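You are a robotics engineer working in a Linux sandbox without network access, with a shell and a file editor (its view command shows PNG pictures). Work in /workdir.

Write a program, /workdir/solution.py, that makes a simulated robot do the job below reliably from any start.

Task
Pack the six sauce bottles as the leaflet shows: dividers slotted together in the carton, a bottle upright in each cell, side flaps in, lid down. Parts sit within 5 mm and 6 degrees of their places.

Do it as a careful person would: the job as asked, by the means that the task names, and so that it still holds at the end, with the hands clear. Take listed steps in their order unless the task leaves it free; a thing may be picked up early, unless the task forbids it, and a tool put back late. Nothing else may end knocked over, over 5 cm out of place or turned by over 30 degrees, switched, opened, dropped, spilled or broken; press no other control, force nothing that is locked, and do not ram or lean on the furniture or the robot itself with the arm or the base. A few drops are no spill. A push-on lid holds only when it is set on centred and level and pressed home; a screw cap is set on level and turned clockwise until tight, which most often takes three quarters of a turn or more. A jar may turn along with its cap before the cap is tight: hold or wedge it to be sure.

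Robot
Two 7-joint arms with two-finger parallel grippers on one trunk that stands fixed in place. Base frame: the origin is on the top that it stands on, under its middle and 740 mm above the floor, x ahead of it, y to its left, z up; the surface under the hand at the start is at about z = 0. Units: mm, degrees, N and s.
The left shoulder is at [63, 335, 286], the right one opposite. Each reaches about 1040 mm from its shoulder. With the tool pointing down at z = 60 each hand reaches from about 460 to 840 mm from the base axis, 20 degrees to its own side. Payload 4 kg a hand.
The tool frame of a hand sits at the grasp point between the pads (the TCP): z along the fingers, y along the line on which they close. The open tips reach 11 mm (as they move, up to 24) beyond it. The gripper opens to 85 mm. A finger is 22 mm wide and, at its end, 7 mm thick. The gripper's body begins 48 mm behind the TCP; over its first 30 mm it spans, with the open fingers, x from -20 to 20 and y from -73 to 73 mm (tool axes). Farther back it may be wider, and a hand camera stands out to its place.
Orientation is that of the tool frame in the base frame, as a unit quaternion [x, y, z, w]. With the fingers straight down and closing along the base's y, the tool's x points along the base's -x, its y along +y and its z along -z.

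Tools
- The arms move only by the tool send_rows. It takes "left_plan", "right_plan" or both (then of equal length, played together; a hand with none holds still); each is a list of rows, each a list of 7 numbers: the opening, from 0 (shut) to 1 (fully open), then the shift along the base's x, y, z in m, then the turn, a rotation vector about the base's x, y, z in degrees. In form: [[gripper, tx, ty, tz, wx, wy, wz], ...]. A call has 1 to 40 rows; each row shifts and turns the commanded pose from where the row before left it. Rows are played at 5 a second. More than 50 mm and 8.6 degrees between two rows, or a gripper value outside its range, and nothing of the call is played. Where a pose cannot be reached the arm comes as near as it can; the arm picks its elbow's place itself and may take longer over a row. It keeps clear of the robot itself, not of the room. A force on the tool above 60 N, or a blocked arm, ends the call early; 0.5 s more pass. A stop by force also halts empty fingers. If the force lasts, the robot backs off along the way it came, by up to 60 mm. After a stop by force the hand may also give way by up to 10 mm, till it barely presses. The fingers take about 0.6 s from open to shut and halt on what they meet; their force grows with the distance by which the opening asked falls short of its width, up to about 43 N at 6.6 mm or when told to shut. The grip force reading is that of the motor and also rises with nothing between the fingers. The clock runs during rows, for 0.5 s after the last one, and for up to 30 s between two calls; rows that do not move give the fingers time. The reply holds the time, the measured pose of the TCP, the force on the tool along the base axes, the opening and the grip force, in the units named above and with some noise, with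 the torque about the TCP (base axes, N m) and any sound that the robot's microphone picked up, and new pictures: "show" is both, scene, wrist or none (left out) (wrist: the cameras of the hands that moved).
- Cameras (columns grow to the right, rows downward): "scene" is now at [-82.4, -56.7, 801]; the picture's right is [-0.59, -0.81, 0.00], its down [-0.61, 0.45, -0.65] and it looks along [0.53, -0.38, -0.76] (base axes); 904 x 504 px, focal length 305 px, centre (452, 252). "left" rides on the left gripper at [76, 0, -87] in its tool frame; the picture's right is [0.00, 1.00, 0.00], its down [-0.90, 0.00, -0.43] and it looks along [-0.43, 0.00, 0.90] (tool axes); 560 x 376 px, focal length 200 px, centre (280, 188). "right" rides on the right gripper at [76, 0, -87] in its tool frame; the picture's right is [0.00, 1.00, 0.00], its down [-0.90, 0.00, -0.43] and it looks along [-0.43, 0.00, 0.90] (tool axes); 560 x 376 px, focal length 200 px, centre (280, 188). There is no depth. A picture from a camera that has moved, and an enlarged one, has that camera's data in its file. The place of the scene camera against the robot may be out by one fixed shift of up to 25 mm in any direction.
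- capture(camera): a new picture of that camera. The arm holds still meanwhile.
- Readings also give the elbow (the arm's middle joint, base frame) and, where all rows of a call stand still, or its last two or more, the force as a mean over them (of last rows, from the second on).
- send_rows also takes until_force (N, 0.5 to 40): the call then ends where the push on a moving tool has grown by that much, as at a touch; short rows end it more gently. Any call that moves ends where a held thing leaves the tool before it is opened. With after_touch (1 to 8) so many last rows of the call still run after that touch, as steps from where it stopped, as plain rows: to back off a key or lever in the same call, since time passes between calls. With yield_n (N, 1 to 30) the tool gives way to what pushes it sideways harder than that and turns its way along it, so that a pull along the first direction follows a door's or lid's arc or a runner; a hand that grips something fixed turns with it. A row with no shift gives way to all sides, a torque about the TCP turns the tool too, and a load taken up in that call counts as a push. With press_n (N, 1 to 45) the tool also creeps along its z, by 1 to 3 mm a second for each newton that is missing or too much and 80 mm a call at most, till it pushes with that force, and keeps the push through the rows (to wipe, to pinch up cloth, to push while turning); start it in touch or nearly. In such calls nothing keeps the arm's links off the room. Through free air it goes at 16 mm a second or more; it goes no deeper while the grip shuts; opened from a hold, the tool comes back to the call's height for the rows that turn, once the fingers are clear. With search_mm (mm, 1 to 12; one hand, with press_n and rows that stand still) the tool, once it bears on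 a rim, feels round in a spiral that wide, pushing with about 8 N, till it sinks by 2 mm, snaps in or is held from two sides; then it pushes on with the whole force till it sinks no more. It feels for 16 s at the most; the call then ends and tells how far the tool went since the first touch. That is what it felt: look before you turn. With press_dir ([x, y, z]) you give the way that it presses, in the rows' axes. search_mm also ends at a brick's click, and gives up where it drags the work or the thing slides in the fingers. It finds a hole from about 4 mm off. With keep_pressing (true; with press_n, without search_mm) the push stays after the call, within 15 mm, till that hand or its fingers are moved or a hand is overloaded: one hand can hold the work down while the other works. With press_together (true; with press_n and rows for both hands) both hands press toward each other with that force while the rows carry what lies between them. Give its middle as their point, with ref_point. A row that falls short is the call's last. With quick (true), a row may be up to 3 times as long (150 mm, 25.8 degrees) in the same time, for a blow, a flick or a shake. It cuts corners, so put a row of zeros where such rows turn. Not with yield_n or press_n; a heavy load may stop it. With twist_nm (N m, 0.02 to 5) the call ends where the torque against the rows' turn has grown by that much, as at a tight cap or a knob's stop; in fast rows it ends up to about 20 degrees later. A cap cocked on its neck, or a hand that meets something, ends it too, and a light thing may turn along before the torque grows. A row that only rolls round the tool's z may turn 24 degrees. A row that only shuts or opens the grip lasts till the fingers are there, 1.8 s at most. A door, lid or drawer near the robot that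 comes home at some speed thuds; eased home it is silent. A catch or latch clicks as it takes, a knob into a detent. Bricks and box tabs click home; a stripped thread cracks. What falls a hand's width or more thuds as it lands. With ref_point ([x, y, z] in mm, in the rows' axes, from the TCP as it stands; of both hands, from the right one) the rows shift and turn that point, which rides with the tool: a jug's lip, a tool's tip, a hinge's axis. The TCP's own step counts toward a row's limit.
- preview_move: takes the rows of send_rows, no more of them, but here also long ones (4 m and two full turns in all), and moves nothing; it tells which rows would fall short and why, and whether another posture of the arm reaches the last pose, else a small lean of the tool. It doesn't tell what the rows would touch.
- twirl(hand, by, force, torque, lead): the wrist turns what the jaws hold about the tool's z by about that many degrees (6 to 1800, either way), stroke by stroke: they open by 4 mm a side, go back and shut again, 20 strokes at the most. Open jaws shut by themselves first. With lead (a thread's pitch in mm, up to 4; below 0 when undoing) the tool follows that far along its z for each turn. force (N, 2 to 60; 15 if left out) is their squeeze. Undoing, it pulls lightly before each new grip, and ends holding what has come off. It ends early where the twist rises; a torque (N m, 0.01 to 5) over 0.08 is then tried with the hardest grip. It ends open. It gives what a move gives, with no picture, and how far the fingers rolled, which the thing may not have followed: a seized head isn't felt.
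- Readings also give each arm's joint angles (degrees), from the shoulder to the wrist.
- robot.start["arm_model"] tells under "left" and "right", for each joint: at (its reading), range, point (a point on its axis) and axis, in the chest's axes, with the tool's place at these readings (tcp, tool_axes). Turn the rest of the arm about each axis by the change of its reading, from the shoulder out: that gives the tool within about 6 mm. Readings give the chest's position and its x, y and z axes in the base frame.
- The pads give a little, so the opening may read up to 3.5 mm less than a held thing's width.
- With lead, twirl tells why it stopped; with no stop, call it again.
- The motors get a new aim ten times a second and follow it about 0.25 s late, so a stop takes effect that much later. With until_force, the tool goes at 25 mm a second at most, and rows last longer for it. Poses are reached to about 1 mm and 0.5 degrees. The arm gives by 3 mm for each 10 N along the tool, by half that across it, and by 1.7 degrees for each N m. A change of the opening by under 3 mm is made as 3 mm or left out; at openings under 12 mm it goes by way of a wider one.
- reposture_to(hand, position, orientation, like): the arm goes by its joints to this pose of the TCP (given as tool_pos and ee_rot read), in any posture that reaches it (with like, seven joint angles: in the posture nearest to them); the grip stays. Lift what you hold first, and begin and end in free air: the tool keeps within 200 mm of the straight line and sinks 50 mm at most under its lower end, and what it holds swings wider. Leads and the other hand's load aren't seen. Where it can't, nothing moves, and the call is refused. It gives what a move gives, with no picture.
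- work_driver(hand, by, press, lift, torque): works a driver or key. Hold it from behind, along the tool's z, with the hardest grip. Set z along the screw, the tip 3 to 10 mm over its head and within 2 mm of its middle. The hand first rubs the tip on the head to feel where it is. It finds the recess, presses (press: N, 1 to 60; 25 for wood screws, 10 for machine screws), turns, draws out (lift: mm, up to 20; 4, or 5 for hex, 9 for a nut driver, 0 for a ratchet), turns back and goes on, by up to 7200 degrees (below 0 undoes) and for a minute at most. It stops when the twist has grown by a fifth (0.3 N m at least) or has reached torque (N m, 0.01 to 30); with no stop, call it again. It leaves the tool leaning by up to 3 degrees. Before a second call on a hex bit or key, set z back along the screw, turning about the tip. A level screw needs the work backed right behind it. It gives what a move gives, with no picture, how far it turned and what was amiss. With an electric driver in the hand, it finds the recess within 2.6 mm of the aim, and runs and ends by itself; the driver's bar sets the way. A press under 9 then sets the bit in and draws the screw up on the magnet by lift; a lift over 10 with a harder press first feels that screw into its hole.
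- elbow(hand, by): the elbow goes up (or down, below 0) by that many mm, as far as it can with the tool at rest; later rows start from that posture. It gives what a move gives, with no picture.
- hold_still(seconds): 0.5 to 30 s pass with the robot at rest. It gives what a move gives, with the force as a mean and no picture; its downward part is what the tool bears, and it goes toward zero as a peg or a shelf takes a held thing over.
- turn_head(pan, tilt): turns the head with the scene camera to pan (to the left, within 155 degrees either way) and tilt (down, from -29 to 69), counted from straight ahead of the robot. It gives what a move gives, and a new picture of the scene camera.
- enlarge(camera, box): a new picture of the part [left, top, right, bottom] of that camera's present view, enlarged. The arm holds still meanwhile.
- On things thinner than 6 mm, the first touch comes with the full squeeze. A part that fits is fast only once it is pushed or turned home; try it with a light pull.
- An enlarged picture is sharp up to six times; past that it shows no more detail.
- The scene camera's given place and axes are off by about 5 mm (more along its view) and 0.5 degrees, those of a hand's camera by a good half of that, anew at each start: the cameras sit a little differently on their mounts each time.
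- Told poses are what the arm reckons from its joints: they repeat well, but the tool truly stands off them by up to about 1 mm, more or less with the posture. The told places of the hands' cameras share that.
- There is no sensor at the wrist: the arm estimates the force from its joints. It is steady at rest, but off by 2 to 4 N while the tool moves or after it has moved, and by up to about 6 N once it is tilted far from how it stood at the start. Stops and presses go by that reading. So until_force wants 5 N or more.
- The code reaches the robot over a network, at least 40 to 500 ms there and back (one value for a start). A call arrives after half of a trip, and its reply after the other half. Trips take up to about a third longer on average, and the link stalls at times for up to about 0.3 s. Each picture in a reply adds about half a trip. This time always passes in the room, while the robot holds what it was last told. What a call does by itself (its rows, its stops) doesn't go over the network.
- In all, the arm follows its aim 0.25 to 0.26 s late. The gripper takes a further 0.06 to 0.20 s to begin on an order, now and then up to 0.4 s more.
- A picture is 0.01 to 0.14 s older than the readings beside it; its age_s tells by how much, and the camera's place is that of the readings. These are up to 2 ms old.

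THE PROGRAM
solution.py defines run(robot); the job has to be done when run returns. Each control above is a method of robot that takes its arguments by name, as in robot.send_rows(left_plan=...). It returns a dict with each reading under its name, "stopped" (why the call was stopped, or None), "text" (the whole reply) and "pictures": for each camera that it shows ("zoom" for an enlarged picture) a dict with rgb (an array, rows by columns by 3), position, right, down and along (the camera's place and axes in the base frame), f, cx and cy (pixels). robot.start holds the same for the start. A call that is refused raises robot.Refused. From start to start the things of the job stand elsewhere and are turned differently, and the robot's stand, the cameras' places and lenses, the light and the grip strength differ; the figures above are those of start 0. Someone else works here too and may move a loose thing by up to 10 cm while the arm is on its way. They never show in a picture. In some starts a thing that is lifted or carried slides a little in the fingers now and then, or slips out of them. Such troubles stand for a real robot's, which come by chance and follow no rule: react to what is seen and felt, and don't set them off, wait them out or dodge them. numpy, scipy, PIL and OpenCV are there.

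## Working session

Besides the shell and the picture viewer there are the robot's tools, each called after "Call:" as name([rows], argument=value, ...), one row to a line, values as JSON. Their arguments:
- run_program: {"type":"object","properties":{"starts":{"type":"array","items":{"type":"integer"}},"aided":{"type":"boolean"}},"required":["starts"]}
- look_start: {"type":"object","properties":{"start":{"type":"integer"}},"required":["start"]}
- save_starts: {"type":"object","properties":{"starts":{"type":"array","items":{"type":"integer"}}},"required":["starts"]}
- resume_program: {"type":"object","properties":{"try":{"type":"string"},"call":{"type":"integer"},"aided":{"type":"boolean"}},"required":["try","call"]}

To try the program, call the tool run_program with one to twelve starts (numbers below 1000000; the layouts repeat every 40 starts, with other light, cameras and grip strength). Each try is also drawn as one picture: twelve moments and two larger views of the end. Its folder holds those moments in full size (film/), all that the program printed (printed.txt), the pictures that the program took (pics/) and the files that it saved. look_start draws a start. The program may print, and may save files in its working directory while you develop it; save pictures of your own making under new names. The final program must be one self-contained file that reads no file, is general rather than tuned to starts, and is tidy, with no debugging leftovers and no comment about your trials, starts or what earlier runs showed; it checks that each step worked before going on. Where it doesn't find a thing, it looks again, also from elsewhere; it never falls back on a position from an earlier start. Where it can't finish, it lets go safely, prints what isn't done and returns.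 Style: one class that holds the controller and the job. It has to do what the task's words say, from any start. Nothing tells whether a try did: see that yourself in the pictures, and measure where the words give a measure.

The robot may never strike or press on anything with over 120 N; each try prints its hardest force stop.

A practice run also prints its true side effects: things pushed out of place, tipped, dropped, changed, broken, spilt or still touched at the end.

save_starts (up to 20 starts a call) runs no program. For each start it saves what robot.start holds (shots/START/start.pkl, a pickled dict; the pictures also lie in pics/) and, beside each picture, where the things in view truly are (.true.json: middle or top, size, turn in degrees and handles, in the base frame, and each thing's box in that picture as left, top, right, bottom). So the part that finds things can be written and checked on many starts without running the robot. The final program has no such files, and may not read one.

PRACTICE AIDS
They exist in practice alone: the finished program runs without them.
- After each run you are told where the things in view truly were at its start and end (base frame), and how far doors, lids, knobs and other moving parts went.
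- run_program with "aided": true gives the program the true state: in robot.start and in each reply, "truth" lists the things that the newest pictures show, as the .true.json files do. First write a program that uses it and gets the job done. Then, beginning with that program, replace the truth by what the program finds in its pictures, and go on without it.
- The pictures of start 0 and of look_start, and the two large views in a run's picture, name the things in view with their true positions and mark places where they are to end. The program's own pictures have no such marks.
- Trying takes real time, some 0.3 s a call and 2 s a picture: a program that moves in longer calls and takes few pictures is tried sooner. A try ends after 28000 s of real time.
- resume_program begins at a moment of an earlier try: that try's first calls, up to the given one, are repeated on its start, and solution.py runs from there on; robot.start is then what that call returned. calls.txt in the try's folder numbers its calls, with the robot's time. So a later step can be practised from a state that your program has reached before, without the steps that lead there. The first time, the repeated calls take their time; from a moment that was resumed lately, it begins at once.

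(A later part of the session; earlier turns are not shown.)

```bash
cd /workdir/dev; sed -n 1,420p p3.py
```

```text
"""Packs six sauce bottles into a carton: dividers, bottles, side flaps, lid.

The right arm does the work and its hand camera does the seeing; the left arm is parked.
Lengths are in mm and angles in degrees. A pose is a 4 x 4 matrix in the base frame, a box is
(pose of its middle, half sizes), and a grasp is the tool's pose in the frame of a part's foot.
The carton's state is (x, y, yaw, lid, first flap, second flap), with the lid on its +y side.
The rest's state is (x, y, yaw, lengthwise offset of the next divider).
"""
import itertools
from types import SimpleNamespace

import cv2
import numpy as np
from scipy.spatial.transform import Rotation

UPPER_ARM, FOREARM, WRIST = 421.0, 314.0, 309.5
JAWS, TIP, PAD = 85.0, 24.0, 12.0  # full opening; finger tips and pad middles beyond the TCP
JOINT_LOW = np.array([-170, -100, 20, -150, 10, -200])  # all joints but the third, which is planned at 0
JOINT_HIGH = np.array([95, 120, 144, 150, 113, 200])
DOWN = np.diag([1.0, -1.0, -1.0, 1.0])
CRUISE = 250.0  # height that clears the open lid
CELLS = [(-58, 29), (58, 29), (0, 29), (-58, -29), (58, -29), (0, -29)]
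DIVIDERS = [SimpleNamespace(half=84.5, slot=45, seat=(0, 0, 3, 0), grips=(0, -52, 52)),
            SimpleNamespace(half=55.5, slot=0, seat=(-29, 0, 3, 90), grips=(-20, 20, -30, 30, -39, 39)),
            SimpleNamespace(half=55.5, slot=-45, seat=(29, 0, 3, 90), grips=(-20, 20, -30, 30, -39, 39))]
CAP = 93.0  # height of a cap's middle over the bottle's foot
CAP_WIDTH, BODY_WIDTH = 26.4, 47.0
CAP_TILTS = (0, -10, -20, -28, 10, 20, 28, -36, 36)
# Rings round a bottle by radius (negative: its far side) and height, and how red and how light they should look.
BANDS = [(-12, 101, 0.5, 0), (-14.5, 105, -0.5, 0), (12.5, 87, 0.5, 0), (14, 82, -0.5, 0), (21, 62, 0, -0.3),
         (23.5, 52, -0.5, -0.4), (23.5, 47.5, 1, 0), (23.5, 43, -0.5, 0.4), (23.5, 20, -0.4, 0.3), (23.5, 14, 0.4, 0)]
CARTON_SPREAD = (20, 20, 10, 10, 10, 10)
REST_SPREAD = (20, 20, 10, 2)
SWING = range(135, 54, -10)  # the lid's angles while its crease is worked
SEATED = 16.0  # a part may have slid this far down the fingers when it meets the carton's floor


class BottlePacker:
    def __init__(self, robot):
        self.robot = robot
        self.reading = robot.start
        self.shoulder, self.left_shoulder = (
            np.add(robot.start["chest position"], [*robot.start["arm_model"][hand]["point"][0][:2], 0])
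            for hand in ("right", "left"))
        self.opening = JAWS
        self.mount = np.zeros(6)
        self.carton = np.array([0.0, 0.0, 0.0, 112.0, 118.0, 118.0])
        self.rest = None
        self.bottles = []
        self.fallen = []
        self.stands = []
        self.seated = 0
        self.filled = []
        self.offsets = {}
        self.skews = {}
        self.worked = False
        self.load = None
        self.setbacks = 0

    # ------------------------------------------------------------------ shapes

    @staticmethod
    def frame(x=0, y=0, z=0, rz=0, ry=0, rx=0):
        (cz, cy, cx), (sz, sy, sx) = np.cos(np.radians([rz, ry, rx])), np.sin(np.radians([rz, ry, rx]))
        return np.array([[cz * cy, cz * sy * sx - sz * cx, cz * sy * cx + sz * sx, x],
                         [sz * cy, sz * sy * sx + cz * cx, sz * sy * cx - cz * sx, y],
                         [-sy, cy * sx, cy * cx, z],
                         [0, 0, 0, 1]])

    @staticmethod
    def apply(pose, points):
        return np.asarray(points) @ pose[:3, :3].T + pose[:3, 3]

    def above(self, pose, height):
        return self.frame(z=height) @ pose

    def standing(self, state):
        return self.frame(state[0], state[1], 0, state[2])

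    def pivoted(self, grasp, tilt):
        return grasp @ self.frame(z=PAD, ry=tilt) @ self.frame(z=-PAD)

    @staticmethod
    def tilt(grasp):
        return np.degrees(np.arctan2(grasp[0, 2], grasp[0, 0]))

    def cap_grasp(self, tilt):
        return self.pivoted(self.frame(z=109) @ DOWN, tilt)

    def lid_frame(self, state, angle):
        return self.standing(state) @ self.frame(0, 58, 115.5, rx=90 - angle)

    def carton_boxes(self, state):
        base = self.standing(state)
        boxes = [(base @ self.frame(z=1.5), (87, 58, 1.5))]
        boxes += [(base @ self.frame(y=58 * side, z=57), (88.5, 1.5, 57)) for side in (-1, 1)]
        boxes += [(base @ self.frame(x=87 * side, z=55.5), (1.5, 56.5, 55.5)) for side in (-1, 1)]
        boxes.append((self.lid_frame(state, state[3]) @ self.frame(0, 0.5, 58), (88.2, 1.5, 58.4)))
        for side, angle in zip((-1, 1), state[4:]):
            flap = base @ self.frame(87 * side, 0, 112.5, ry=side * (angle - 90))
            boxes.append((flap @ self.frame(z=22.5), (1.5, 54.2, 23)))
        return boxes

    def divider_stand(self, state, index):
        return self.standing(state) @ self.frame(state[3] * (index == self.seated), DIVIDERS[index].slot, 8)

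    def divider_boxes(self, foot, index):
        return [(foot @ self.frame(z=42), (DIVIDERS[index].half, 1.5, 42))]

    def rest_boxes(self, state):
        base = self.standing(state)
        boxes = [(base @ self.frame(z=4), (42, 70, 4))]
        boxes += [(base @ self.frame(x, y, 16), (8, length, 8)) for x in (-34, 34)
                  for y, length in ((-59, 11), (-22.5, 19.5), (22.5, 19.5), (59, 11))]
        for index in range(self.seated + bool(self.load), len(DIVIDERS)):
            boxes += self.divider_boxes(self.divider_stand(state, index), index)
        return boxes

    def bottle_boxes(self, foot):
        return [(foot @ self.frame(z=35), (22, 22, 35)), (foot @ self.frame(z=87), (12, 12, 17))]

    def loose_boxes(self, without=None):
        feet = [self.frame(*spot) for spot in self.bottles if spot is not without] + self.fallen
        return [box for foot in feet for box in self.bottle_boxes(foot)]

    @staticmethod
    def hand_spans(width):
        """Low and high corners, in the tool frame, of boxes round the fingers, palm, camera, wrist and links."""
        half = width / 2
        spans = [(-11, 11, half + 7, -14, 24), (-7.5, 7.5, half + 13, -17, 17), (-14, 14, half + 16, -38, -15),
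                 (-20, 20, half + 18, -85, -38), (-54, 97, 15, -130, -80), (-38, 38, 38, -130, -88),
                 (-42, 77, 46, -175, -130), (-42, 42, 42, -350, -175)]
        knuckle = 62 + half / 4
        spans += [(-12, 12, np.interp(z, (-92, -76, -62, -22), (42, knuckle, knuckle, half + 31)), z - 4, z + 4)
                  for z in range(-88, -23, 8)]
        spans = np.array(spans)
        return spans[:, [0, 2, 3]] * [1, -1, 1], spans[:, [1, 2, 4]]

    def cloud(self, boxes, spacing):
        clouds = []
        for pose, half in boxes:
            step = max(spacing, min(half) / 2)
            axes = [np.linspace(-size, size, int(2 * size / step) + 2) if size > 4 else [0.0] for size in half]
            clouds.append(self.apply(pose, np.stack(np.meshgrid(*axes), -1).reshape(-1, 3)))
        return np.concatenate(clouds)

    def obstacles(self, without=None, lowest=55):
        """Points of all that the hand has to keep off: carton, contents, loose bottles, mast and arm bases."""
        base = self.standing(self.carton)
        boxes = self.carton_boxes(self.carton) + self.loose_boxes(without)
        for index in range(self.seated):
            boxes += self.divider_boxes(base @ self.frame(*DIVIDERS[index].seat), index)
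        for cell in self.filled:
            boxes += self.bottle_boxes(base @ self.frame(*cell, 3))
        boxes += [(self.frame(z=105), (85, 32, 15)), (self.frame(z=115, ry=-14) @ self.frame(z=250), (32, 32, 250))]
        angle, height = np.mgrid[0:6.2:0.4, 10:700:25].reshape(2, -1)
        columns = [np.c_[x + 72 * np.cos(angle), y + 72 * np.sin(angle), height]
                   for x, y, _ in (self.shoulder, self.left_shoulder)]
        cloud = np.concatenate([self.cloud(boxes, 7), *columns])
        return cloud[cloud[:, 2] > lowest]

    def fenced(self):
        """All obstacles down to the table, and two walls that bound the sector in which the job's things stand."""
        things = np.array([self.carton[:2], self.tool()[:2, 3], *self.stands]) - self.shoulder[:2]
        azimuths = np.degrees(np.arctan2(things[:, 1], things[:, 0]))
        walls = [(self.frame(*self.shoulder[:2], 140, azimuth) @ self.frame(350, aside), (350, 1, 140))
                 for azimuth, aside in ((azimuths.min(), -130), (azimuths.max(), 130))]
        return np.concatenate([self.obstacles(lowest=0), self.cloud(walls, 25)])

    def surroundings(self):
        cloud = self.obstacles()
        return cloud[np.linalg.norm(cloud[:, :2] - self.carton[:2], axis=1) > 140]

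    # ------------------------------------------------------------------ seeing

    def look(self):
        """A white-balanced picture of the hand camera, its colour layers and what the hand hides in it."""
        shot = self.robot.capture(camera="right")["pictures"]["right"]
        rgb = cv2.GaussianBlur(shot["rgb"].astype(np.float32), (0, 0), 0.7) + 2
        tint = np.log(rgb / rgb[..., 1:2]).reshape(-1, 3)
        cast = np.abs(tint).max(1)
        rgb /= np.exp(np.median(tint[cast <= max(0.15, np.percentile(cast, 5))], axis=0))
        red, yellow = np.log(rgb[..., 0] / rgb[..., 1]), np.log(rgb[..., 1] / rgb[..., 2])
        pose = np.eye(4)
        pose[:3] = np.transpose([shot[key] for key in ("right", "down", "along", "position")])
        blind = [(self.tool() @ self.frame(*(low + high) / 2), (high - low) / 2 + 2)
                 for low, high in zip(*self.hand_spans(self.width())) if high[0] < 40]
        if self.load:
            foot = self.tool() @ np.linalg.inv(self.load.grasp)
            blind += [(foot @ middle, np.add(half, (14, 3, 10))) for middle, half in self.load.boxes]
        return SimpleNamespace(
            rgb=rgb, card=np.minimum.reduce([(yellow - 0.06) / 0.2, red / 0.12, (0.5 - red) / 0.1]).clip(0, 1),
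            yellow=rgb[..., 1] - rgb[..., 2], red=red - 0.8 * yellow.clip(0),
            pose=pose, blind=blind, focal=shot["f"], centre=np.array([shot["cx"], shot["cy"]]) - 0.5)

    def camera(self, view):
        return view.pose @ self.frame(*self.mount)

    def sample(self, view, layer, points):
        """The layer's values where a two-dimensional array of points shows; NaN outside the picture."""
        local = self.apply(np.linalg.inv(self.camera(view)), points)
        pixels = local[..., :2] / local[..., 2:].clip(1) * view.focal + view.centre
        return cv2.remap(layer, pixels.clip(-9, 9999).astype(np.float32), None, cv2.INTER_LINEAR,
                         borderValue=(np.nan,) * 3)

    @staticmethod
    def covered(eye, points, boxes):
        """Whether the rays from the eye through the points meet a box."""
        hit = np.zeros(points.shape[:-1], bool)
        for pose, half in boxes:
            origin, ray = (eye - pose[:3, 3]) @ pose[:3, :3], (points - eye) @ pose[:3, :3] + 1e-9
            middle, spread = -origin / ray, np.abs(half / ray)
            hit |= (middle + spread).min(-1) > (middle - spread).max(-1).clip(0)
        return hit

    def outline(self, eye, boxes):
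        """Points on the boxes' silhouettes: box number, place in the unit box, place in the room, outward normal."""
        edges = []
        for owner, (pose, half) in enumerate(boxes):
            origin = (eye - pose[:3, 3]) @ pose[:3, :3]
            for axis, first, second in itertools.product(range(3), (-1, 1), (-1, 1)):
                signs = np.roll([0, first, second], axis)
                if (signs * origin > half).sum() == 1:
                    count = int(half[axis] / 2) + 1
                    spots = signs + np.outer((np.arange(count) * 2 + 1) / count - 1, np.eye(3)[axis])
                    normal = np.cross(np.eye(3)[axis], signs * half - origin)
                    normal *= np.sign(normal @ (signs * half)) / np.linalg.norm(normal)
                    edges.append(([owner] * count, np.c_[spots, np.ones(count)], self.apply(pose, spots * half),
                                  [pose[:3, :3] @ normal] * count))
        return [np.concatenate(column) for column in zip(*edges)]

    def trace(self, view, boxes, others, reach):
        """Seeks the border of the card colour within so many pixels of the boxes' free outline."""
        camera = self.camera(view)
        eye = camera[:3, 3]
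        owners, spots, points, normals = self.outline(eye, boxes)
        pixel = ((points - eye) @ camera[:3, 2]).clip(1)[:, None] / view.focal
        outward = pixel * normals
        free = ~self.covered(eye, points + np.multiply.outer([0.3, 1.5, 3], outward), boxes + others).any(0)
        free &= ~self.covered(eye, points + np.multiply.outer([-4, 0, 4], outward), view.blind).any(0)
        steps = np.arange(-reach - 4, reach + 4.1, 0.5)
        lines = points[:, None] + steps[:, None] * outward[:, None]
        card, yellow = self.sample(view, view.card, lines), self.sample(view, view.yellow, lines)
        free &= np.isfinite(card[:, np.abs(steps) <= 4]).all(1)
        steps = steps[4:-4]
        gate = np.nan_to_num(card[:, 2:-6] - card[:, 8:]).clip(0)
        drop = np.nan_to_num(yellow[:, 3:-5] - yellow[:, 5:-3]).clip(0)
        peak = np.argmax(gate ** 2 * drop ** 0.5 * np.exp(-(steps / reach) ** 2 / 2), axis=1)
        weight = drop ** 4 * (np.abs(steps - steps[peak, None]) <= 1.5) + 1e-9
        found = free & (gate[np.arange(len(peak)), peak] > 0.35)
        return SimpleNamespace(owners=owners[found], spots=spots[found], expected=free.sum(),
                               planes=(normals @ camera[:3, :3] / pixel)[found],
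                               offset=(weight @ steps / weight.sum(1))[found])

    def fit(self, views, model, state, spread, others, reaches=(8, 4, 2, 2), calibrate=False):
        """Moves a model onto the card borders in the views. Gives its state and the share of its outline that fits.

        With calibrate, the camera's place on the hand is fitted as well.
        """
        size = len(state)
        start = np.r_[state, self.mount] if calibrate else np.array(state, float)
        spread = np.r_[spread, [3] * 3, [0.4] * 3] if calibrate else np.array(spread, float)

        def offsets(trial, traces):
            if calibrate:
                self.mount = trial[size:]
            poses = np.array([pose * [*half, 1] for pose, half in model(trial[:size])])
            return np.concatenate([
                np.einsum("ni,nij,nj->n", edge.planes, (np.linalg.inv(self.camera(view)) @ poses)[edge.owners, :3],
                          edge.spots) for view, edge in zip(views, traces)])

        values = start
        for reach in reaches:
            traces = [self.trace(view, model(values[:size]), others, reach) for view in views]
            slopes = np.transpose([offsets(values + step, traces) for step in np.eye(len(values)) * 0.01]) / 0.01
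            seen = np.concatenate([edge.offset for edge in traces])
            change = np.zeros(len(values))
            for scale in np.geomspace(reach, 0.5, 6):
                weighted = slopes.T / (1 + ((seen - slopes @ change) / scale) ** 2) / 2
                change = np.linalg.solve(weighted @ slopes + np.diag(spread ** -2),
                                         weighted @ seen - (values - start) / spread ** 2)
            values = values + change
            misses = np.abs(seen - offsets(values, traces))
        return values[:size], (misses < 1.2).sum() / (sum(edge.expected for edge in traces) + 10)

    def search(self, views, model, shape, spread, others):
        """Finds a card model anywhere in reach: votes of the card colour give guesses, their fits decide."""
        step = 10
        floor = np.mgrid[-450:900:step, -900:1000:step, :1].T[0] + [*self.shoulder[:2], 0]
        core = [(pose, np.maximum(np.subtract(half, 6), 1)) for pose, half in model([0, 0, 0, *shape])]
        inside = self.cloud(core, 30)
        cards = []
        for view in views:
            pixels = np.indices(view.card.shape[::-1]).T
            rays = np.dstack([pixels - view.centre, np.full(view.card.shape, view.focal)])
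            hidden = self.covered(view.pose[:3, 3], self.apply(view.pose, rays), view.blind + others)
            cards.append(np.where(hidden, np.float32("nan"), view.card))
        layers = []
        for height in range(0, int(inside[:, 2].max()) + step, step):
            votes = np.ma.masked_invalid([self.sample(view, card, floor + [0, 0, height])
                                          for view, card in zip(views, cards)])
            layers.append((votes.mean(0) + votes.min(0)).filled(0.5) / 2)
        guesses = []
        for yaw in range(0, 360, 10):
            cells = np.rint(self.apply(self.frame(rz=yaw), inside) / step).astype(int)
            score = sum(np.roll(layers[z], (-y, -x), (0, 1)) for x, y, z in cells) / len(cells)
            peaks = score == cv2.dilate(score, np.ones((5, 5)))
            peaks &= (score > 0.27) & (np.linalg.norm(floor - [*self.shoulder[:2], 0], axis=-1) < 760)
            guesses += [(value, [*spot[:2], yaw, *shape]) for value, spot in zip(score[peaks], floor[peaks])]
        fits = [self.fit(views, model, guess, spread, others, (8, 4, 2)) for _, guess in sorted(guesses)[-24:]]
        return max(fits, key=lambda fit: fit[1], default=(None, 0))

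    def patches(self, view):
        """For each whole red patch of a view: the eye, the ray to its middle and its solid angle."""
        camera = self.camera(view)
        mask = cv2.morphologyEx((view.red > 0.3).astype(np.uint8), cv2.MORPH_OPEN, np.ones((3, 3)))
        count, labels = cv2.connectedComponents(mask)
        for label in range(1, count):
            pixels = np.argwhere(labels == label)[:, ::-1]
            rays = np.c_[(pixels - view.centre) / view.focal, np.ones(len(pixels))]
            lengths = np.linalg.norm(rays, axis=1)
            ray = camera[:3, :3] @ (lengths ** -4 @ rays)
            ray /= np.linalg.norm(ray)
            if ray[2] < -0.3 and pixels.min() > 0 and (pixels.max(0) + 1 < labels.shape[::-1]).all():
                yield np.r_[camera[:3, 3], ray, (lengths ** -3).sum() / view.focal ** 2]

    @staticmethod
    def as_caps(patches, height):
        """Where red patches would be as bottle caps at a height, and their sizes as a share of a cap's."""
        eyes, rays, angles = np.split(np.reshape(patches, (-1, 7)).T, [3, 6])
        distances = (height - eyes[2]) / rays[2]
        return (eyes + distances * rays).T, angles[0] * distances ** 2 / 550 / (np.hypot(*rays[:2]) - rays[2])

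    def find_caps(self, views):
        """Gives the places in the room at which views from different sides agree on a cap, with those views."""
        seen = [(patch, view) for view in views for patch in self.patches(view)]
        while seen:
            patches = np.array([patch for patch, _ in seen])
            rays = patches[:, 3:6]
            groups = []
            for height in CAP + np.arange(-75, 60, 3):
                places, sizes = self.as_caps(patches, height)
                votes = (1 - ((places - places[:, None]) ** 2).sum(-1) / 100).clip(0) * (abs(sizes - 1) < 0.7)
                crossing = ((votes > 0) & (rays @ rays.T < 0.98)).any(1) * votes.diagonal()
                scores = (votes.sum(1) + 0.5 * (height == CAP)) * crossing
                members = votes[scores.argmax()] > 0
                groups.append((scores.max(), places[members], members))
            score, places, members = max(groups, key=lambda group: group[0])
            if not score:
                return
            yield np.median(places, axis=0), [view for _, view in itertools.compress(seen, members)]
            seen = list(itertools.compress(seen, ~members))

    def likeness(self, view, feet):
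        """How much a view shows of a bottle's cap, dark shoulder and label at each of the poses: up to about 2."""
        eyes = np.linalg.inv(feet) @ self.camera(view)[:, 3]
        angle = np.arctan2(eyes[:, 1:2], eyes[:, :1]) + np.tile(np.linspace(-1, 1, 13), len(BANDS))
        radius, height, red, light = np.repeat(BANDS, 13, axis=0).T
        skin = np.stack(np.broadcast_arrays(radius * np.cos(angle), radius * np.sin(angle), height, 1), -1)
        skin = skin @ np.swapaxes(feet[:, :3], 1, 2)
        red = self.sample(view, view.red.clip(0, 0.7), skin) @ red / 13
        light = np.log(self.sample(view, view.rgb[..., 2], skin)) @ light / 13
        return np.nan_to_num(red + 0.7 * np.tanh(light / 0.7))

    def bottle_under(self, caps, views):
        """The likeliest foot pose of a bottle with its cap near one of the places, and its likeness in two views."""
        def likest(poses):
            likeness = np.sort([self.likeness(view, poses) for view in views], axis=0)
            ends = poses[:, 2] @ [[0, 0], [0, 0], [0, CAP], [1, 1]]
            afloat = (ends.max(1) < 55) * np.abs(ends - BODY_WIDTH / 2).sum(1)
            scores = likeness.mean(0) - afloat / 80
            choice = scores.argmax()
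            return SimpleNamespace(score=scores[choice], foot=poses[choice], likeness=likeness[-2:, choice].mean())

        turns = [self.frame(0, 0, 0, heading, lean) for heading in range(0, 360, 8) for lean in range(0, 150, 9)]
        turns = turns @ self.frame(z=-CAP)
        fits = sorted((likest(self.frame(*cap) @ turns) for cap in caps), key=lambda fit: fit.score)[-10:]
        for step in (3, 3, 2, 2, 1, 1):
            moves = [self.frame(x, y, z + 60, 0, 1.5 * ry, 1.5 * rx)
                     for x, y, z, ry, rx in itertools.product((-step, 0, step), repeat=5)] @ self.frame(z=-60)
            fits = [likest(fit.foot @ moves) for fit in fits]
        fit = max(fits, key=lambda fit: fit.score)
        return fit.foot, fit.likeness

    def bottle_near(self, cap, views):
        """Like bottle_under, but also tries the reddest places round the cap, save those of upright bottles."""
        grid = np.mgrid[-99:100:9, -99:100:9, 14:170:9].reshape(3, 23, -1).T + [*cap[:2], 0]
        red = sum(np.nan_to_num(self.sample(view, view.red.clip(0, 0.7), grid)) for view in views)
        packed = [self.apply(self.standing(self.carton), [*cell, 0])[:2] for cell in self.filled]
        for spot in self.bottles + packed:
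            red[np.linalg.norm(grid - [*spot, CAP + 6], axis=-1) < 17] = 0
        return self.bottle_under([cap, *grid.reshape(-1, 3)[np.argsort(red, axis=None)[-160:]]], views)

    def find_bottles(self, views):
        """Sorts the bottles that the views show into packed, standing and fallen ones."""
        standing, fallen = [], []
        for cap, witnesses in self.find_caps(views):
            local = (cap[:2] - self.carton[:2]) @ self.standing(self.carton)[:2, :2]
            inside = (np.abs(local) < (100, 70)).all()
            cells = [cell for cell in CELLS if np.linalg.norm(local - cell) < 9 and -8 < cap[2] - CAP < 16]
            if not inside and abs(cap[2] - CAP) < 10:
                standing.append(cap[:2])
            elif (np.abs(local) < (140, 110)).all() or cap[2] < CAP:
                foot, likeness = self.bottle_under([cap], witnesses)
                if cells and (foot[2, 2] > 0.9 or likeness < 1.3):
                    self.filled += set(cells) - set(self.filled)
                elif likeness > 0.7:
                    fallen.append((likeness, foot))
        self.bottles = standing[:self.bottles_due()]
        fallen.sort(key=lambda item: -item[0])
        self.fallen = [foot for _, foot in fallen[:self.bottles_due() - len(self.bottles)]]
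        self.stands = max(self.stands, list(self.bottles), key=len)

    def free_cells(self):
        return [cell for cell in CELLS if cell not in self.filled]

    def bottles_due(self):
        return len(self.free_cells()) - (bool(self.load) and self.seated == len(DIVIDERS))

    def confirm(self, support, needed, thing):
```

```bash
cd /workdir/dev; sed -n 420,830p p3.py
```

```text
    def confirm(self, support, needed, thing):
        """Each setback has been followed by a new survey, so it takes less to confirm what that found."""
        if support < max(needed - 0.1 * self.setbacks, 0.35):
            raise RuntimeError(f"{thing} is not where it was")

    def see_carton(self):
        view = self.look()
        others = self.rest_boxes(self.rest) + self.loose_boxes()
        state, support = self.fit([view], self.carton_boxes, self.carton, CARTON_SPREAD, others, (12, 6, 3, 2))
        self.confirm(support, 0.62, "the carton")
        self.carton = state
        return view

    def see_hinges(self, views):
        """Fits the carton anew, trying the whole range of each of its hinges."""
        others = self.rest_boxes(self.rest) + self.loose_boxes()
        for hinge in (3, 4, 5):
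            trials = [np.r_[self.carton[:hinge], angle, self.carton[hinge + 1:]]
                      for angle in (self.carton[hinge], 30, 60, 90, 115, 140, 165)]
            fits = [self.fit(views, self.carton_boxes, trial, CARTON_SPREAD, others, (10, 4, 2)) for trial in trials]
            state, support = max(fits, key=lambda fit: fit[1])
            self.carton = state if support > fits[0][1] + 0.02 else fits[0][0]

    def see_rest(self, views):
        others = self.carton_boxes(self.carton) + self.loose_boxes()
        state, _ = self.fit(views, self.rest_boxes, self.rest, REST_SPREAD, others)
        self.confirm(self.fit(views[-1:], self.rest_boxes, state, REST_SPREAD, others, (2,))[1], 0.5, "the rest")
        self.rest = state

    def see_cap(self, spot, needed=True):
        """The place of the cap near the spot; the spot itself where the cap is hidden in part."""
        for place, size in zip(*self.as_caps(list(self.patches(self.look())), CAP)):
            if np.linalg.norm(place[:2] - spot) < 15 and abs(size - 1) < 0.7:
                return place[:2] if 0.85 < size < 1.35 else spot
        if needed:
            raise RuntimeError("a bottle is not where it should be")
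        return spot

    def see_slip(self, view):
        """Corrects the grasp where the held bottle has slid or swung in the fingers. Tells whether it has swung."""
        grasp = self.load.grasp
        if self.tilt(grasp) > 15:  # the bottle's shoulder hides its label
            return False
        trials = [grasp] + [self.frame(z=slide) @ self.pivoted(grasp, swing) for slide in range(-6, 13)
                            for swing in range(-20, round(15 - self.tilt(grasp)))]
        likeness = self.likeness(view, self.tool() @ np.linalg.inv(trials))
        if likeness.max() > max(likeness[0] + 0.3, 1.05):
            self.load.grasp = trials[likeness.argmax()]
        return abs(self.tilt(self.load.grasp) - self.tilt(grasp)) > 4.5

    def skew(self, views, index):
        """By how much the light top edge of a seated divider is turned from its place."""
        trials = list(itertools.product(range(-32, 33), range(-2, 3)))
        tops = [self.frame(*DIVIDERS[index].seat) @ self.frame(0, shift, 84, turn) for turn, shift in trials]
        tops = np.swapaxes((self.standing(self.carton) @ tops)[:, :3], 1, 2)
        lines = [[(x, y, 0, 1) for x in range(-52, 53, 2) if abs(x) > 8] @ tops for y in (-3.5, 0, 3.5)]
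        contrast = 0
        for view in views:
            left, edge, right = (np.log(self.sample(view, view.rgb[..., 1], line)) for line in lines)
            contrast += np.nansum((edge - np.maximum(left, right)).clip(-0.1, 0.4), axis=1)
        return trials[contrast.argmax()][0]

    def offset(self, views, cell):
        """How far the far rim of its cap shows a packed bottle to stand off the middle of its cell."""
        shifts = np.mgrid[-8:8.1:0.5, -8:8.1:0.5, :1].T.reshape(-1, 1, 3)
        top = self.standing(self.carton) @ self.frame(*cell, 106)
        contrast = 0
        for view in views:
            eye = np.linalg.inv(top) @ self.camera(view)[:, 3]
            angle = np.arctan2(-eye[1], -eye[0]) + np.linspace(-1.6, 1.6, 25)
            rim = np.c_[np.cos(angle), np.sin(angle), np.zeros(25)]
            inner, outer = (self.sample(view, view.rgb, self.apply(top, shifts + size * rim)) for size in (11, 14))
            contrast += np.nansum((inner - outer) @ (1, -1.8, 0.8), axis=1)
        return shifts[contrast.argmax(), 0, :2]

    def see_contents(self):
        views = self.circle(self.carton[:2])
        self.see_carton()
        self.see_hinges(views)
        self.skews = {index: self.skew(views, index) for index in (1, 2)}
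        self.offsets = {cell: self.offset(views, cell) for cell in self.filled}

    def narrowed(self):
        """The middle cells into which a short divider is turned too far."""
        return [(0, 29 if skew * DIVIDERS[index].seat[0] > 0 else -29)
                for index, skew in self.skews.items() if abs(skew) > 3 + 0.4 * self.setbacks]

    def astray(self):
        """The cells whose bottles are not known to stand well between straight dividers."""
        return [cell for cell in CELLS if cell in self.narrowed()
                or np.linalg.norm(self.offsets.get(cell, np.inf)) > 3.6 + 0.4 * self.setbacks]

    def circle(self, spot, headings=(-110, 0, 110)):
        """Views of a spot from above, with the camera turned to each of the headings."""
        radial = np.degrees(np.arctan2(*(spot - self.shoulder[:2])[::-1]))
        views = []
        for heading in headings:
            poses = [self.frame(*spot, 114, radial + heading + turn) @ DOWN @ self.frame(ry=tilt)
                     @ self.frame(-34, 0, -170 - self.hanging())
                     for turn, tilt in itertools.product((0, 20, -20, 40, -40, 90, -90, 180), (0, 10, -10, 20, -20))]
            self.travel(max(poses, key=lambda pose: min(self.slack([pose]), 1)))
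            views.append(self.look())
        return views

    def survey(self):
        """Finds the carton, the rest and the bottles; while one is missing, it looks from further places."""
        views, self.skews = [], {}
        for azimuths, turn, out in ((range(80, -60, -27), 90, 380), (range(-100, 80, 35), 0, 340),
                                    (range(70, -70, -27), -90, 460)):
            for azimuth in azimuths:
                self.travel(self.station(azimuth, turn, out), opening=0 if self.load else JAWS)
                views.append(self.look())
            state, support = self.search(views, self.carton_boxes, self.carton[3:], CARTON_SPREAD, [])
            if support > 0.3:
                views += self.circle(state[:2])
                state, support = self.fit(views, self.carton_boxes, state, CARTON_SPREAD, [], (12, 8, 4, 2, 2), True)
            missing = "the carton" if support < 0.6 else None
            if missing:
                self.mount = np.zeros(6)
                continue
            self.carton = state
            self.find_bottles(views)
            if self.seated + bool(self.load) < len(DIVIDERS):
                others = self.carton_boxes(self.carton) + self.loose_boxes()
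                state, support = self.search(views, self.rest_boxes, [0], REST_SPREAD, others)
                missing = "the next divider" if support < 0.5 else None
                if missing:
                    continue
                self.rest = state
            self.see_hinges(views[-3:])
            if self.seated == len(DIVIDERS) and not self.fallen and len(self.bottles) < self.bottles_due():
                foot, likeness = self.bottle_near([*self.carton[:2], 120], views[-3:])
                self.fallen = [foot] if likeness > 1.25 and foot[2, 2] < 0.97 else []
            if len(self.bottles + self.fallen) == self.bottles_due():
                break
        if missing:
            raise RuntimeError(f"{missing} is nowhere to be seen")

    # ------------------------------------------------------------------ planning

    def posture(self, poses):
        """Joint angles for tool poses, with the elbow straight above the line from shoulder to wrist."""
        wrist = poses[..., :3, 3] - WRIST * poses[..., :3, 2] - self.shoulder
        azimuth = np.arctan2(wrist[..., 1], wrist[..., 0])
        bend = ((wrist ** 2).sum(-1) - UPPER_ARM ** 2 - FOREARM ** 2) / (2 * UPPER_ARM * FOREARM)
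        elbow = np.arccos(np.clip(bend, -1, 1))
        lean = (np.arctan2(np.hypot(wrist[..., 0], wrist[..., 1]), wrist[..., 2])
                - np.arctan2(FOREARM * np.sin(elbow), UPPER_ARM + FOREARM * np.cos(elbow)))
        forearm = Rotation.from_euler("ZY", np.stack([azimuth, lean + elbow], -1)).as_matrix()
        local = np.swapaxes(forearm, -1, -2) @ poses[..., :3, :3]
        roll = np.arctan2(-local[..., 1, 2], local[..., 0, 2])
        pitch = np.arccos(np.clip(local[..., 2, 2], -1, 1))
        spin = np.arctan2(local[..., 2, 1], local[..., 2, 0])
        return np.degrees(np.stack([azimuth, lean, elbow, roll, pitch, spin], -1))

    def slack(self, poses):
        """The least angle that a joint has to spare along the poses."""
        joints = self.posture(np.array(poses))
        joints[:, -1] = np.unwrap(joints[:, -1], period=360)
        return np.minimum(joints - JOINT_LOW, JOINT_HIGH - joints).min()

    def room(self, poses, width, cloud):
        """The least gap from the hand to the cloud and the table along the poses; the finger tips may come nearer."""
        low, high = self.hand_spans(width)
        least = 30.0
        for pose in poses:
            local = (cloud - pose[:3, 3]) @ pose[:3, :3]
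            local = local[(np.abs(local[:, :2]) < (126, 100)).all(1) & (local[:, 2] < 54)]
            gaps = np.maximum(low.T[:, None] - local.T[..., None], local.T[..., None] - high.T[:, None]).max(0)
            gaps = np.vstack([gaps, pose[2, 3] + np.minimum(low * pose[2, :3], high * pose[2, :3]).sum(1)])
            gaps[:, :2] += 5
            least = gaps.min(initial=least)
        return least

    def merit(self, poses, width, cloud):
        """Rates a path by its room and slack: about 8 where both are ample, below 0 where the hand would touch."""
        slack = self.slack(poses)
        if slack < 0:
            return slack - 100
        room = self.room(poses, width, cloud)
        spin = abs(self.posture(poses[0])[-1])
        return min(slack * 3, room, 8) + min(slack, room, 30) / 30 - spin / 200 - max(spin - 165, 0) / 10

    def best(self, feet, grasp, width, cloud, aside=(0, 0)):
        """The merit and number of the foot pose from which a part is best raised, or onto which it is lowered."""
        steps = [self.frame(), self.frame(z=28)] + [self.frame(*aside, z) for z in (35, 60, 85, 110, 140, 235)]
        merits = [self.merit([step @ foot @ grasp for step in steps], width, cloud) for foot in feet]
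        return max(merits), int(np.argmax(merits))

    def aside(self, spot):
        """The sideways step that takes the way down to a spot out from under the lid."""
        edge = self.lid_frame(self.carton, self.carton[3]) @ self.frame(z=116)
        along = np.clip((spot - edge[:2, 3]) @ edge[:2, 0], -88, 88)
        away = spot - self.apply(edge, [along, 0, 0])[:2]
        gaps = [np.linalg.norm(spot - other) - 54 for other in self.bottles if other is not spot]
        return away / np.linalg.norm(away) * np.clip(min([95 - np.linalg.norm(away), *gaps]), 0, 50)

    def plan_divider_seat(self, index, grasp, cloud):
        seats = [self.frame(*DIVIDERS[index].seat) @ self.frame(rz=flip) for flip in (0, 180)]
        merit, choice = self.best(self.standing(self.carton) @ seats, grasp, 13, cloud)
        return SimpleNamespace(merit=merit, seat=seats[choice])

    def plan_divider(self, index):
        cloud = self.obstacles()
        stand = self.divider_stand(self.rest, index)
        aside = self.aside(stand[:2, 3])
        turns = [self.frame(), self.frame(rz=180)]
        plans = []
        for tilt, offset in itertools.product(range(-32, 33, 8), DIVIDERS[index].grips):
            grasp = self.pivoted(self.frame(offset, 0, 84.5) @ DOWN, tilt)
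            pick, choice = self.best(stand @ turns, grasp, 20, cloud, aside)
            place = self.plan_divider_seat(index, grasp, cloud).merit
            plans.append(SimpleNamespace(rank=pick + place - abs(tilt) / 8 - abs(offset) / 12,
                                         merit=min(pick, place), turn=turns[choice], grasp=grasp, aside=aside))
        return max(plans, key=lambda plan: plan.rank)

    def plan_cell(self, grasp, cloud):
        plans = []
        for cell in self.free_cells():
            seats = [self.frame(*cell, 3, heading) for heading in range(0, 360, 15)]
            merit, choice = self.best(self.standing(self.carton) @ seats, grasp, 34, cloud)
            plans.append(SimpleNamespace(merit=merit, seat=seats[choice], cell=cell))
            if merit > 5:
                break
        return max(plans, key=lambda plan: plan.merit)

    def plan_bottle(self, spot):
        cloud = self.obstacles(without=spot)
        aside = self.aside(spot)
        turns = [self.frame(rz=heading) for heading in range(0, 360, 15)]
        plans = []
        for tilt in CAP_TILTS:
            grasp = self.cap_grasp(tilt)
            merit, choice = self.best(self.frame(*spot) @ turns, grasp, 46, cloud, aside)
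            if merit > -5:
                merit = min(merit, self.plan_cell(grasp, cloud).merit)
            plans.append(SimpleNamespace(merit=merit - abs(tilt) / 20, turn=turns[choice], grasp=grasp,
                                         aside=aside, spot=spot))
            if merit > 5:
                break
        return max(plans, key=lambda plan: plan.merit)

    def plan_stand(self, grasp, width, cloud):
        """Where to stand a held bottle among the places where bottles stood; failing that, where to lay it."""
        spots = [(first + second) / 2 for first, second in itertools.combinations_with_replacement(self.stands, 2)]
        gaps = np.array([np.linalg.norm(cloud[:, :2] - spot, axis=1).min() for spot in spots])
        plans = []
        for attitude, cost in ((self.frame(), 0), (self.frame(z=24, ry=90 * np.sign(grasp[0, 2] or 1)), 9)):
            for index in np.argsort(-gaps)[:6]:
                feet = [self.frame(*spots[index], 0, heading) @ attitude @ self.frame(z=-50 * bool(cost))
                        for heading in range(0, 360, 20)]
                merit, choice = self.best(feet, grasp, width + 14, cloud)
                merit = min(merit, gaps[index] - (60 if cost else 30))
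                plans.append(SimpleNamespace(merit=merit - cost, foot=feet[choice]))
                if merit > 7:
                    return max(plans, key=lambda plan: plan.merit)
        return max(plans, key=lambda plan: plan.merit)

    def plan_rescue(self, foot):
        """The best way to a grip on a fallen bottle, by its body or by its cap."""
        cloud = self.fenced()
        aside = self.aside(self.apply(foot, [0, 0, 50])[:2]) * (foot[2, 3] < 55)
        grips = [(40, BODY_WIDTH, tilt) for tilt in (-90, -75, -60, -45, 45, 60, 75, 90)]
        grips += [(CAP, CAP_WIDTH, tilt) for tilt in range(-90, 1, 15)]
        plans = []
        for height, width, tilt in grips:
            grasp = self.pivoted(self.frame(z=height + PAD) @ DOWN, tilt) @ self.frame(z=-2)
            place = self.plan_stand(grasp, width, cloud).merit
            for heading in range(0, 360, 10):
                turned = foot @ self.frame(rz=heading)
                way = [self.frame(*aside, 10) @ turned @ grasp @ self.frame(z=-60), turned @ grasp @ self.frame(z=-45),
                       turned @ grasp]
                path = [*way, turned @ grasp @ self.frame(z=-20), self.above(way[0], 70), self.above(way[0], 140)]
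                merit = self.merit(path, width + 14, cloud) if way[0][2, 2] < -0.55 else -100
                plans.append(SimpleNamespace(rank=2 * merit + place - abs(tilt) / 15 + width / 10 + 3 * -way[0][2, 2],
                                             merit=merit, foot=turned, way=way, width=width))
        return max(plans, key=lambda plan: plan.rank)

    def roomier_shift(self):
        """A small shift of the carton that frees the parts which stand too near its lid or flaps, if any do."""
        home = self.carton
        corners = [self.apply(self.standing(self.rest), [x, y, 0])[:2] for x in (-30, 0, 30) for y in (-45, 45)]
        spots = np.array([*self.bottles, *corners])
        rated = []
        for shift in [np.zeros(2)] + [36 * self.frame(rz=heading)[:2, 0] for heading in range(0, 360, 30)]:
            self.carton = home + [*shift, 0, 0, 0, 0]
            outside = np.abs((spots - self.carton[:2]) @ self.standing(home)[:2, :2]) - (88.5, 59.5)
            if not rated or np.linalg.norm(outside.clip(0), axis=1).min() > 40:
                plans = [self.plan_divider(2), *map(self.plan_bottle, self.bottles)]
                rated.append((sum(np.clip(plan.merit, -30, 4) for plan in plans) - shift.any(), shift))
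                if len(rated) == 1 and min(plan.merit for plan in plans) > 2:
                    break
        self.carton = home
        return max(rated, key=lambda item: item[0])[1]

    # ------------------------------------------------------------------ moving

    def tool(self):
        pose = self.frame(*self.reading["right_tool_pos"])
        pose[:3, :3] = Rotation.from_quat(self.reading["right_ee_rot"]).as_matrix()
        return pose

    def width(self):
        return self.reading["right_width"]

    def hanging(self):
        return self.load.grasp[2, 3] if self.load else TIP

    def play(self, *poses, start=None, opening=None, speed=220, rest=0, **options):
        """Takes the tool through the poses in straight lines and tells whether it got there."""
        if opening is not None:
            self.opening = opening
        rows = []
        for here, there in itertools.pairwise([self.tool() if start is None else start, *poses]):
            shift = there[:3, 3] - here[:3, 3]
            turn = Rotation.from_matrix(there[:3, :3] @ here[:3, :3].T).as_rotvec(degrees=True)
            count = int(max(np.linalg.norm(shift) * 5 / speed, np.linalg.norm(turn) / 8.5)) + 1
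            rows += [[self.opening / JAWS, *(shift / count / 1000).tolist(), *(turn / count).tolist()]] * count
        rows += [[self.opening / JAWS] + [0.0] * 6] * rest
        for first in range(0, len(rows), 40):
            self.reading = self.robot.send_rows(right_plan=rows[first:first + 40], **options)
            if self.load and self.width() < self.load.width / 2:
                self.load = None
                raise RuntimeError("a part slipped out of the fingers")
            if self.reading["stopped"] or "out of reach" in self.reading["text"]:
                return False
        return True

    def move(self, *poses, **options):
        if not self.play(*poses, **options):
            raise RuntimeError(self.reading["stopped"] or "a pose is out of the arm's reach")

    def feel(self, *poses, beyond=0, force=8, speed=25):
        """Goes slowly through the poses until a touch. Gives the height that is left above the last."""
        self.play(*poses[:-1], self.above(poses[-1], -beyond), speed=speed, until_force=force)
        return self.tool()[2, 3] - poses[-1][2, 3]

    def reposture(self, pose):
        """Goes to the pose by the joints, which also brings a wandered elbow back."""
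        try:
            self.reading = self.robot.reposture_to(
                hand="right", position=pose[:3, 3].tolist(),
                orientation=Rotation.from_matrix(pose[:3, :3]).as_quat().tolist(),
                like=np.insert(self.posture(pose), 2, 0).clip(-170, 170).tolist())
        except self.robot.Refused:
            return False
        return not self.reading["stopped"]

    def sweep(self, goal):
        """Goes straight to the goal but round the shoulder, turning the tool the way that its last joint allows."""
        ends = np.array([self.tool(), goal])
        joints = self.posture(ends)
        joints[0, -1] += 360 * round((self.reading["right_joint angles"][-1] - joints[0, -1]) / 360)
        wrists = ends[:, :3, 3] - WRIST * ends[:, :3, 2] - self.shoulder
        radii = np.hypot(*wrists.T[:2])
        arc, yaw = np.diff([joints[:, 0], joints[:, 0] + joints[:, -1]]).ravel()
        tilt = Rotation.from_matrix((ends[0].T @ self.frame(rz=-yaw) @ ends[1])[:3, :3]).as_rotvec()
        count = max(np.linalg.norm(wrists[1] - wrists[0]) / 36, abs(arc) / 6, abs(yaw) / 8)
        path = []
        for share in np.linspace(0, 1, int(count) + 2)[1:]:
            blend = np.array([1 - share, share])
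            out = max(np.sinc(arc / 180) / (blend * np.sinc(blend * arc / 180) / radii).sum(), min(*radii, 270))
            wrist = self.shoulder + self.apply(self.frame(rz=blend @ joints[:, 0]), [out, 0, blend @ wrists[:, 2]])
            pose = self.frame(rz=share * yaw) @ ends[0]
            pose[:3, :3] = pose[:3, :3] @ Rotation.from_rotvec(share * tilt).as_matrix()
            pose[:3, 3] = wrist + WRIST * pose[:3, 2]
            path.append(pose)
        return self.play(*path)

    def raised(self, pose):
        """The pose lifted till the hand and its load clear the lid, or as far as the arm can lift it."""
        for rise in np.arange(CRUISE + max(self.hanging(), 55) - pose[2, 3], 0, -5):
            if self.slack([self.above(pose, rise)]) > 0:
                return self.above(pose, rise)
        return pose

    def rise(self):
        self.play(self.raised(self.tool()), rest=2)

    def travel(self, goal, opening=None):
        """Rises and crosses over to the pose raised above the goal, arriving with the elbow up."""
        goal = self.raised(goal)
        if self.raised(self.tool())[2, 3] > self.tool()[2, 3] + 5:
            self.rise()
        ways = (self.sweep, self.reposture) if self.load else (self.reposture, self.sweep)
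        if not any(way(goal) for way in ways):
            raise RuntimeError("the arm finds no way to its next place")
        sag = self.shoulder[2] + UPPER_ARM * np.cos(np.radians(self.posture(goal)[1])) - self.reading["right_elbow"][2]
        if sag > 100:
            self.reading = self.robot.elbow(hand="right", by=float(min(sag, 300)))
        self.move(goal, opening=opening, rest=2)

    def station(self, azimuth, turn=0, out=380):
        return self.frame(*self.shoulder[:2], 500, azimuth) @ self.frame(out, rz=turn) @ DOWN

    def park_left(self):
        lift = np.clip(350 - self.reading["left_tool_pos"][2], 0, 400)
        self.robot.send_rows(left_plan=[[1.0, 0.0, 0.0, float(lift) / 10000, 0.0, 0.0, 0.0]] * 10)
        pose = self.frame(*self.left_shoulder[:2], 500, 55) @ self.frame(380) @ DOWN
        self.reading = self.robot.reposture_to(
            hand="left", position=pose[:3, 3].tolist(),
            orientation=Rotation.from_matrix(pose[:3, :3]).as_quat().tolist(),
            like=np.insert(self.posture(self.station(-55)), 2, 0).tolist())

    # ------------------------------------------------------------------ handling parts

    def way_down(self, pick, aside):
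        return [self.frame(*aside, 35) @ pick, self.above(pick, 28), pick]

    def grip(self, foot, way, boxes, width):
        """Follows the way to a part, grips it and checks the grip; failing that, goes back."""
```

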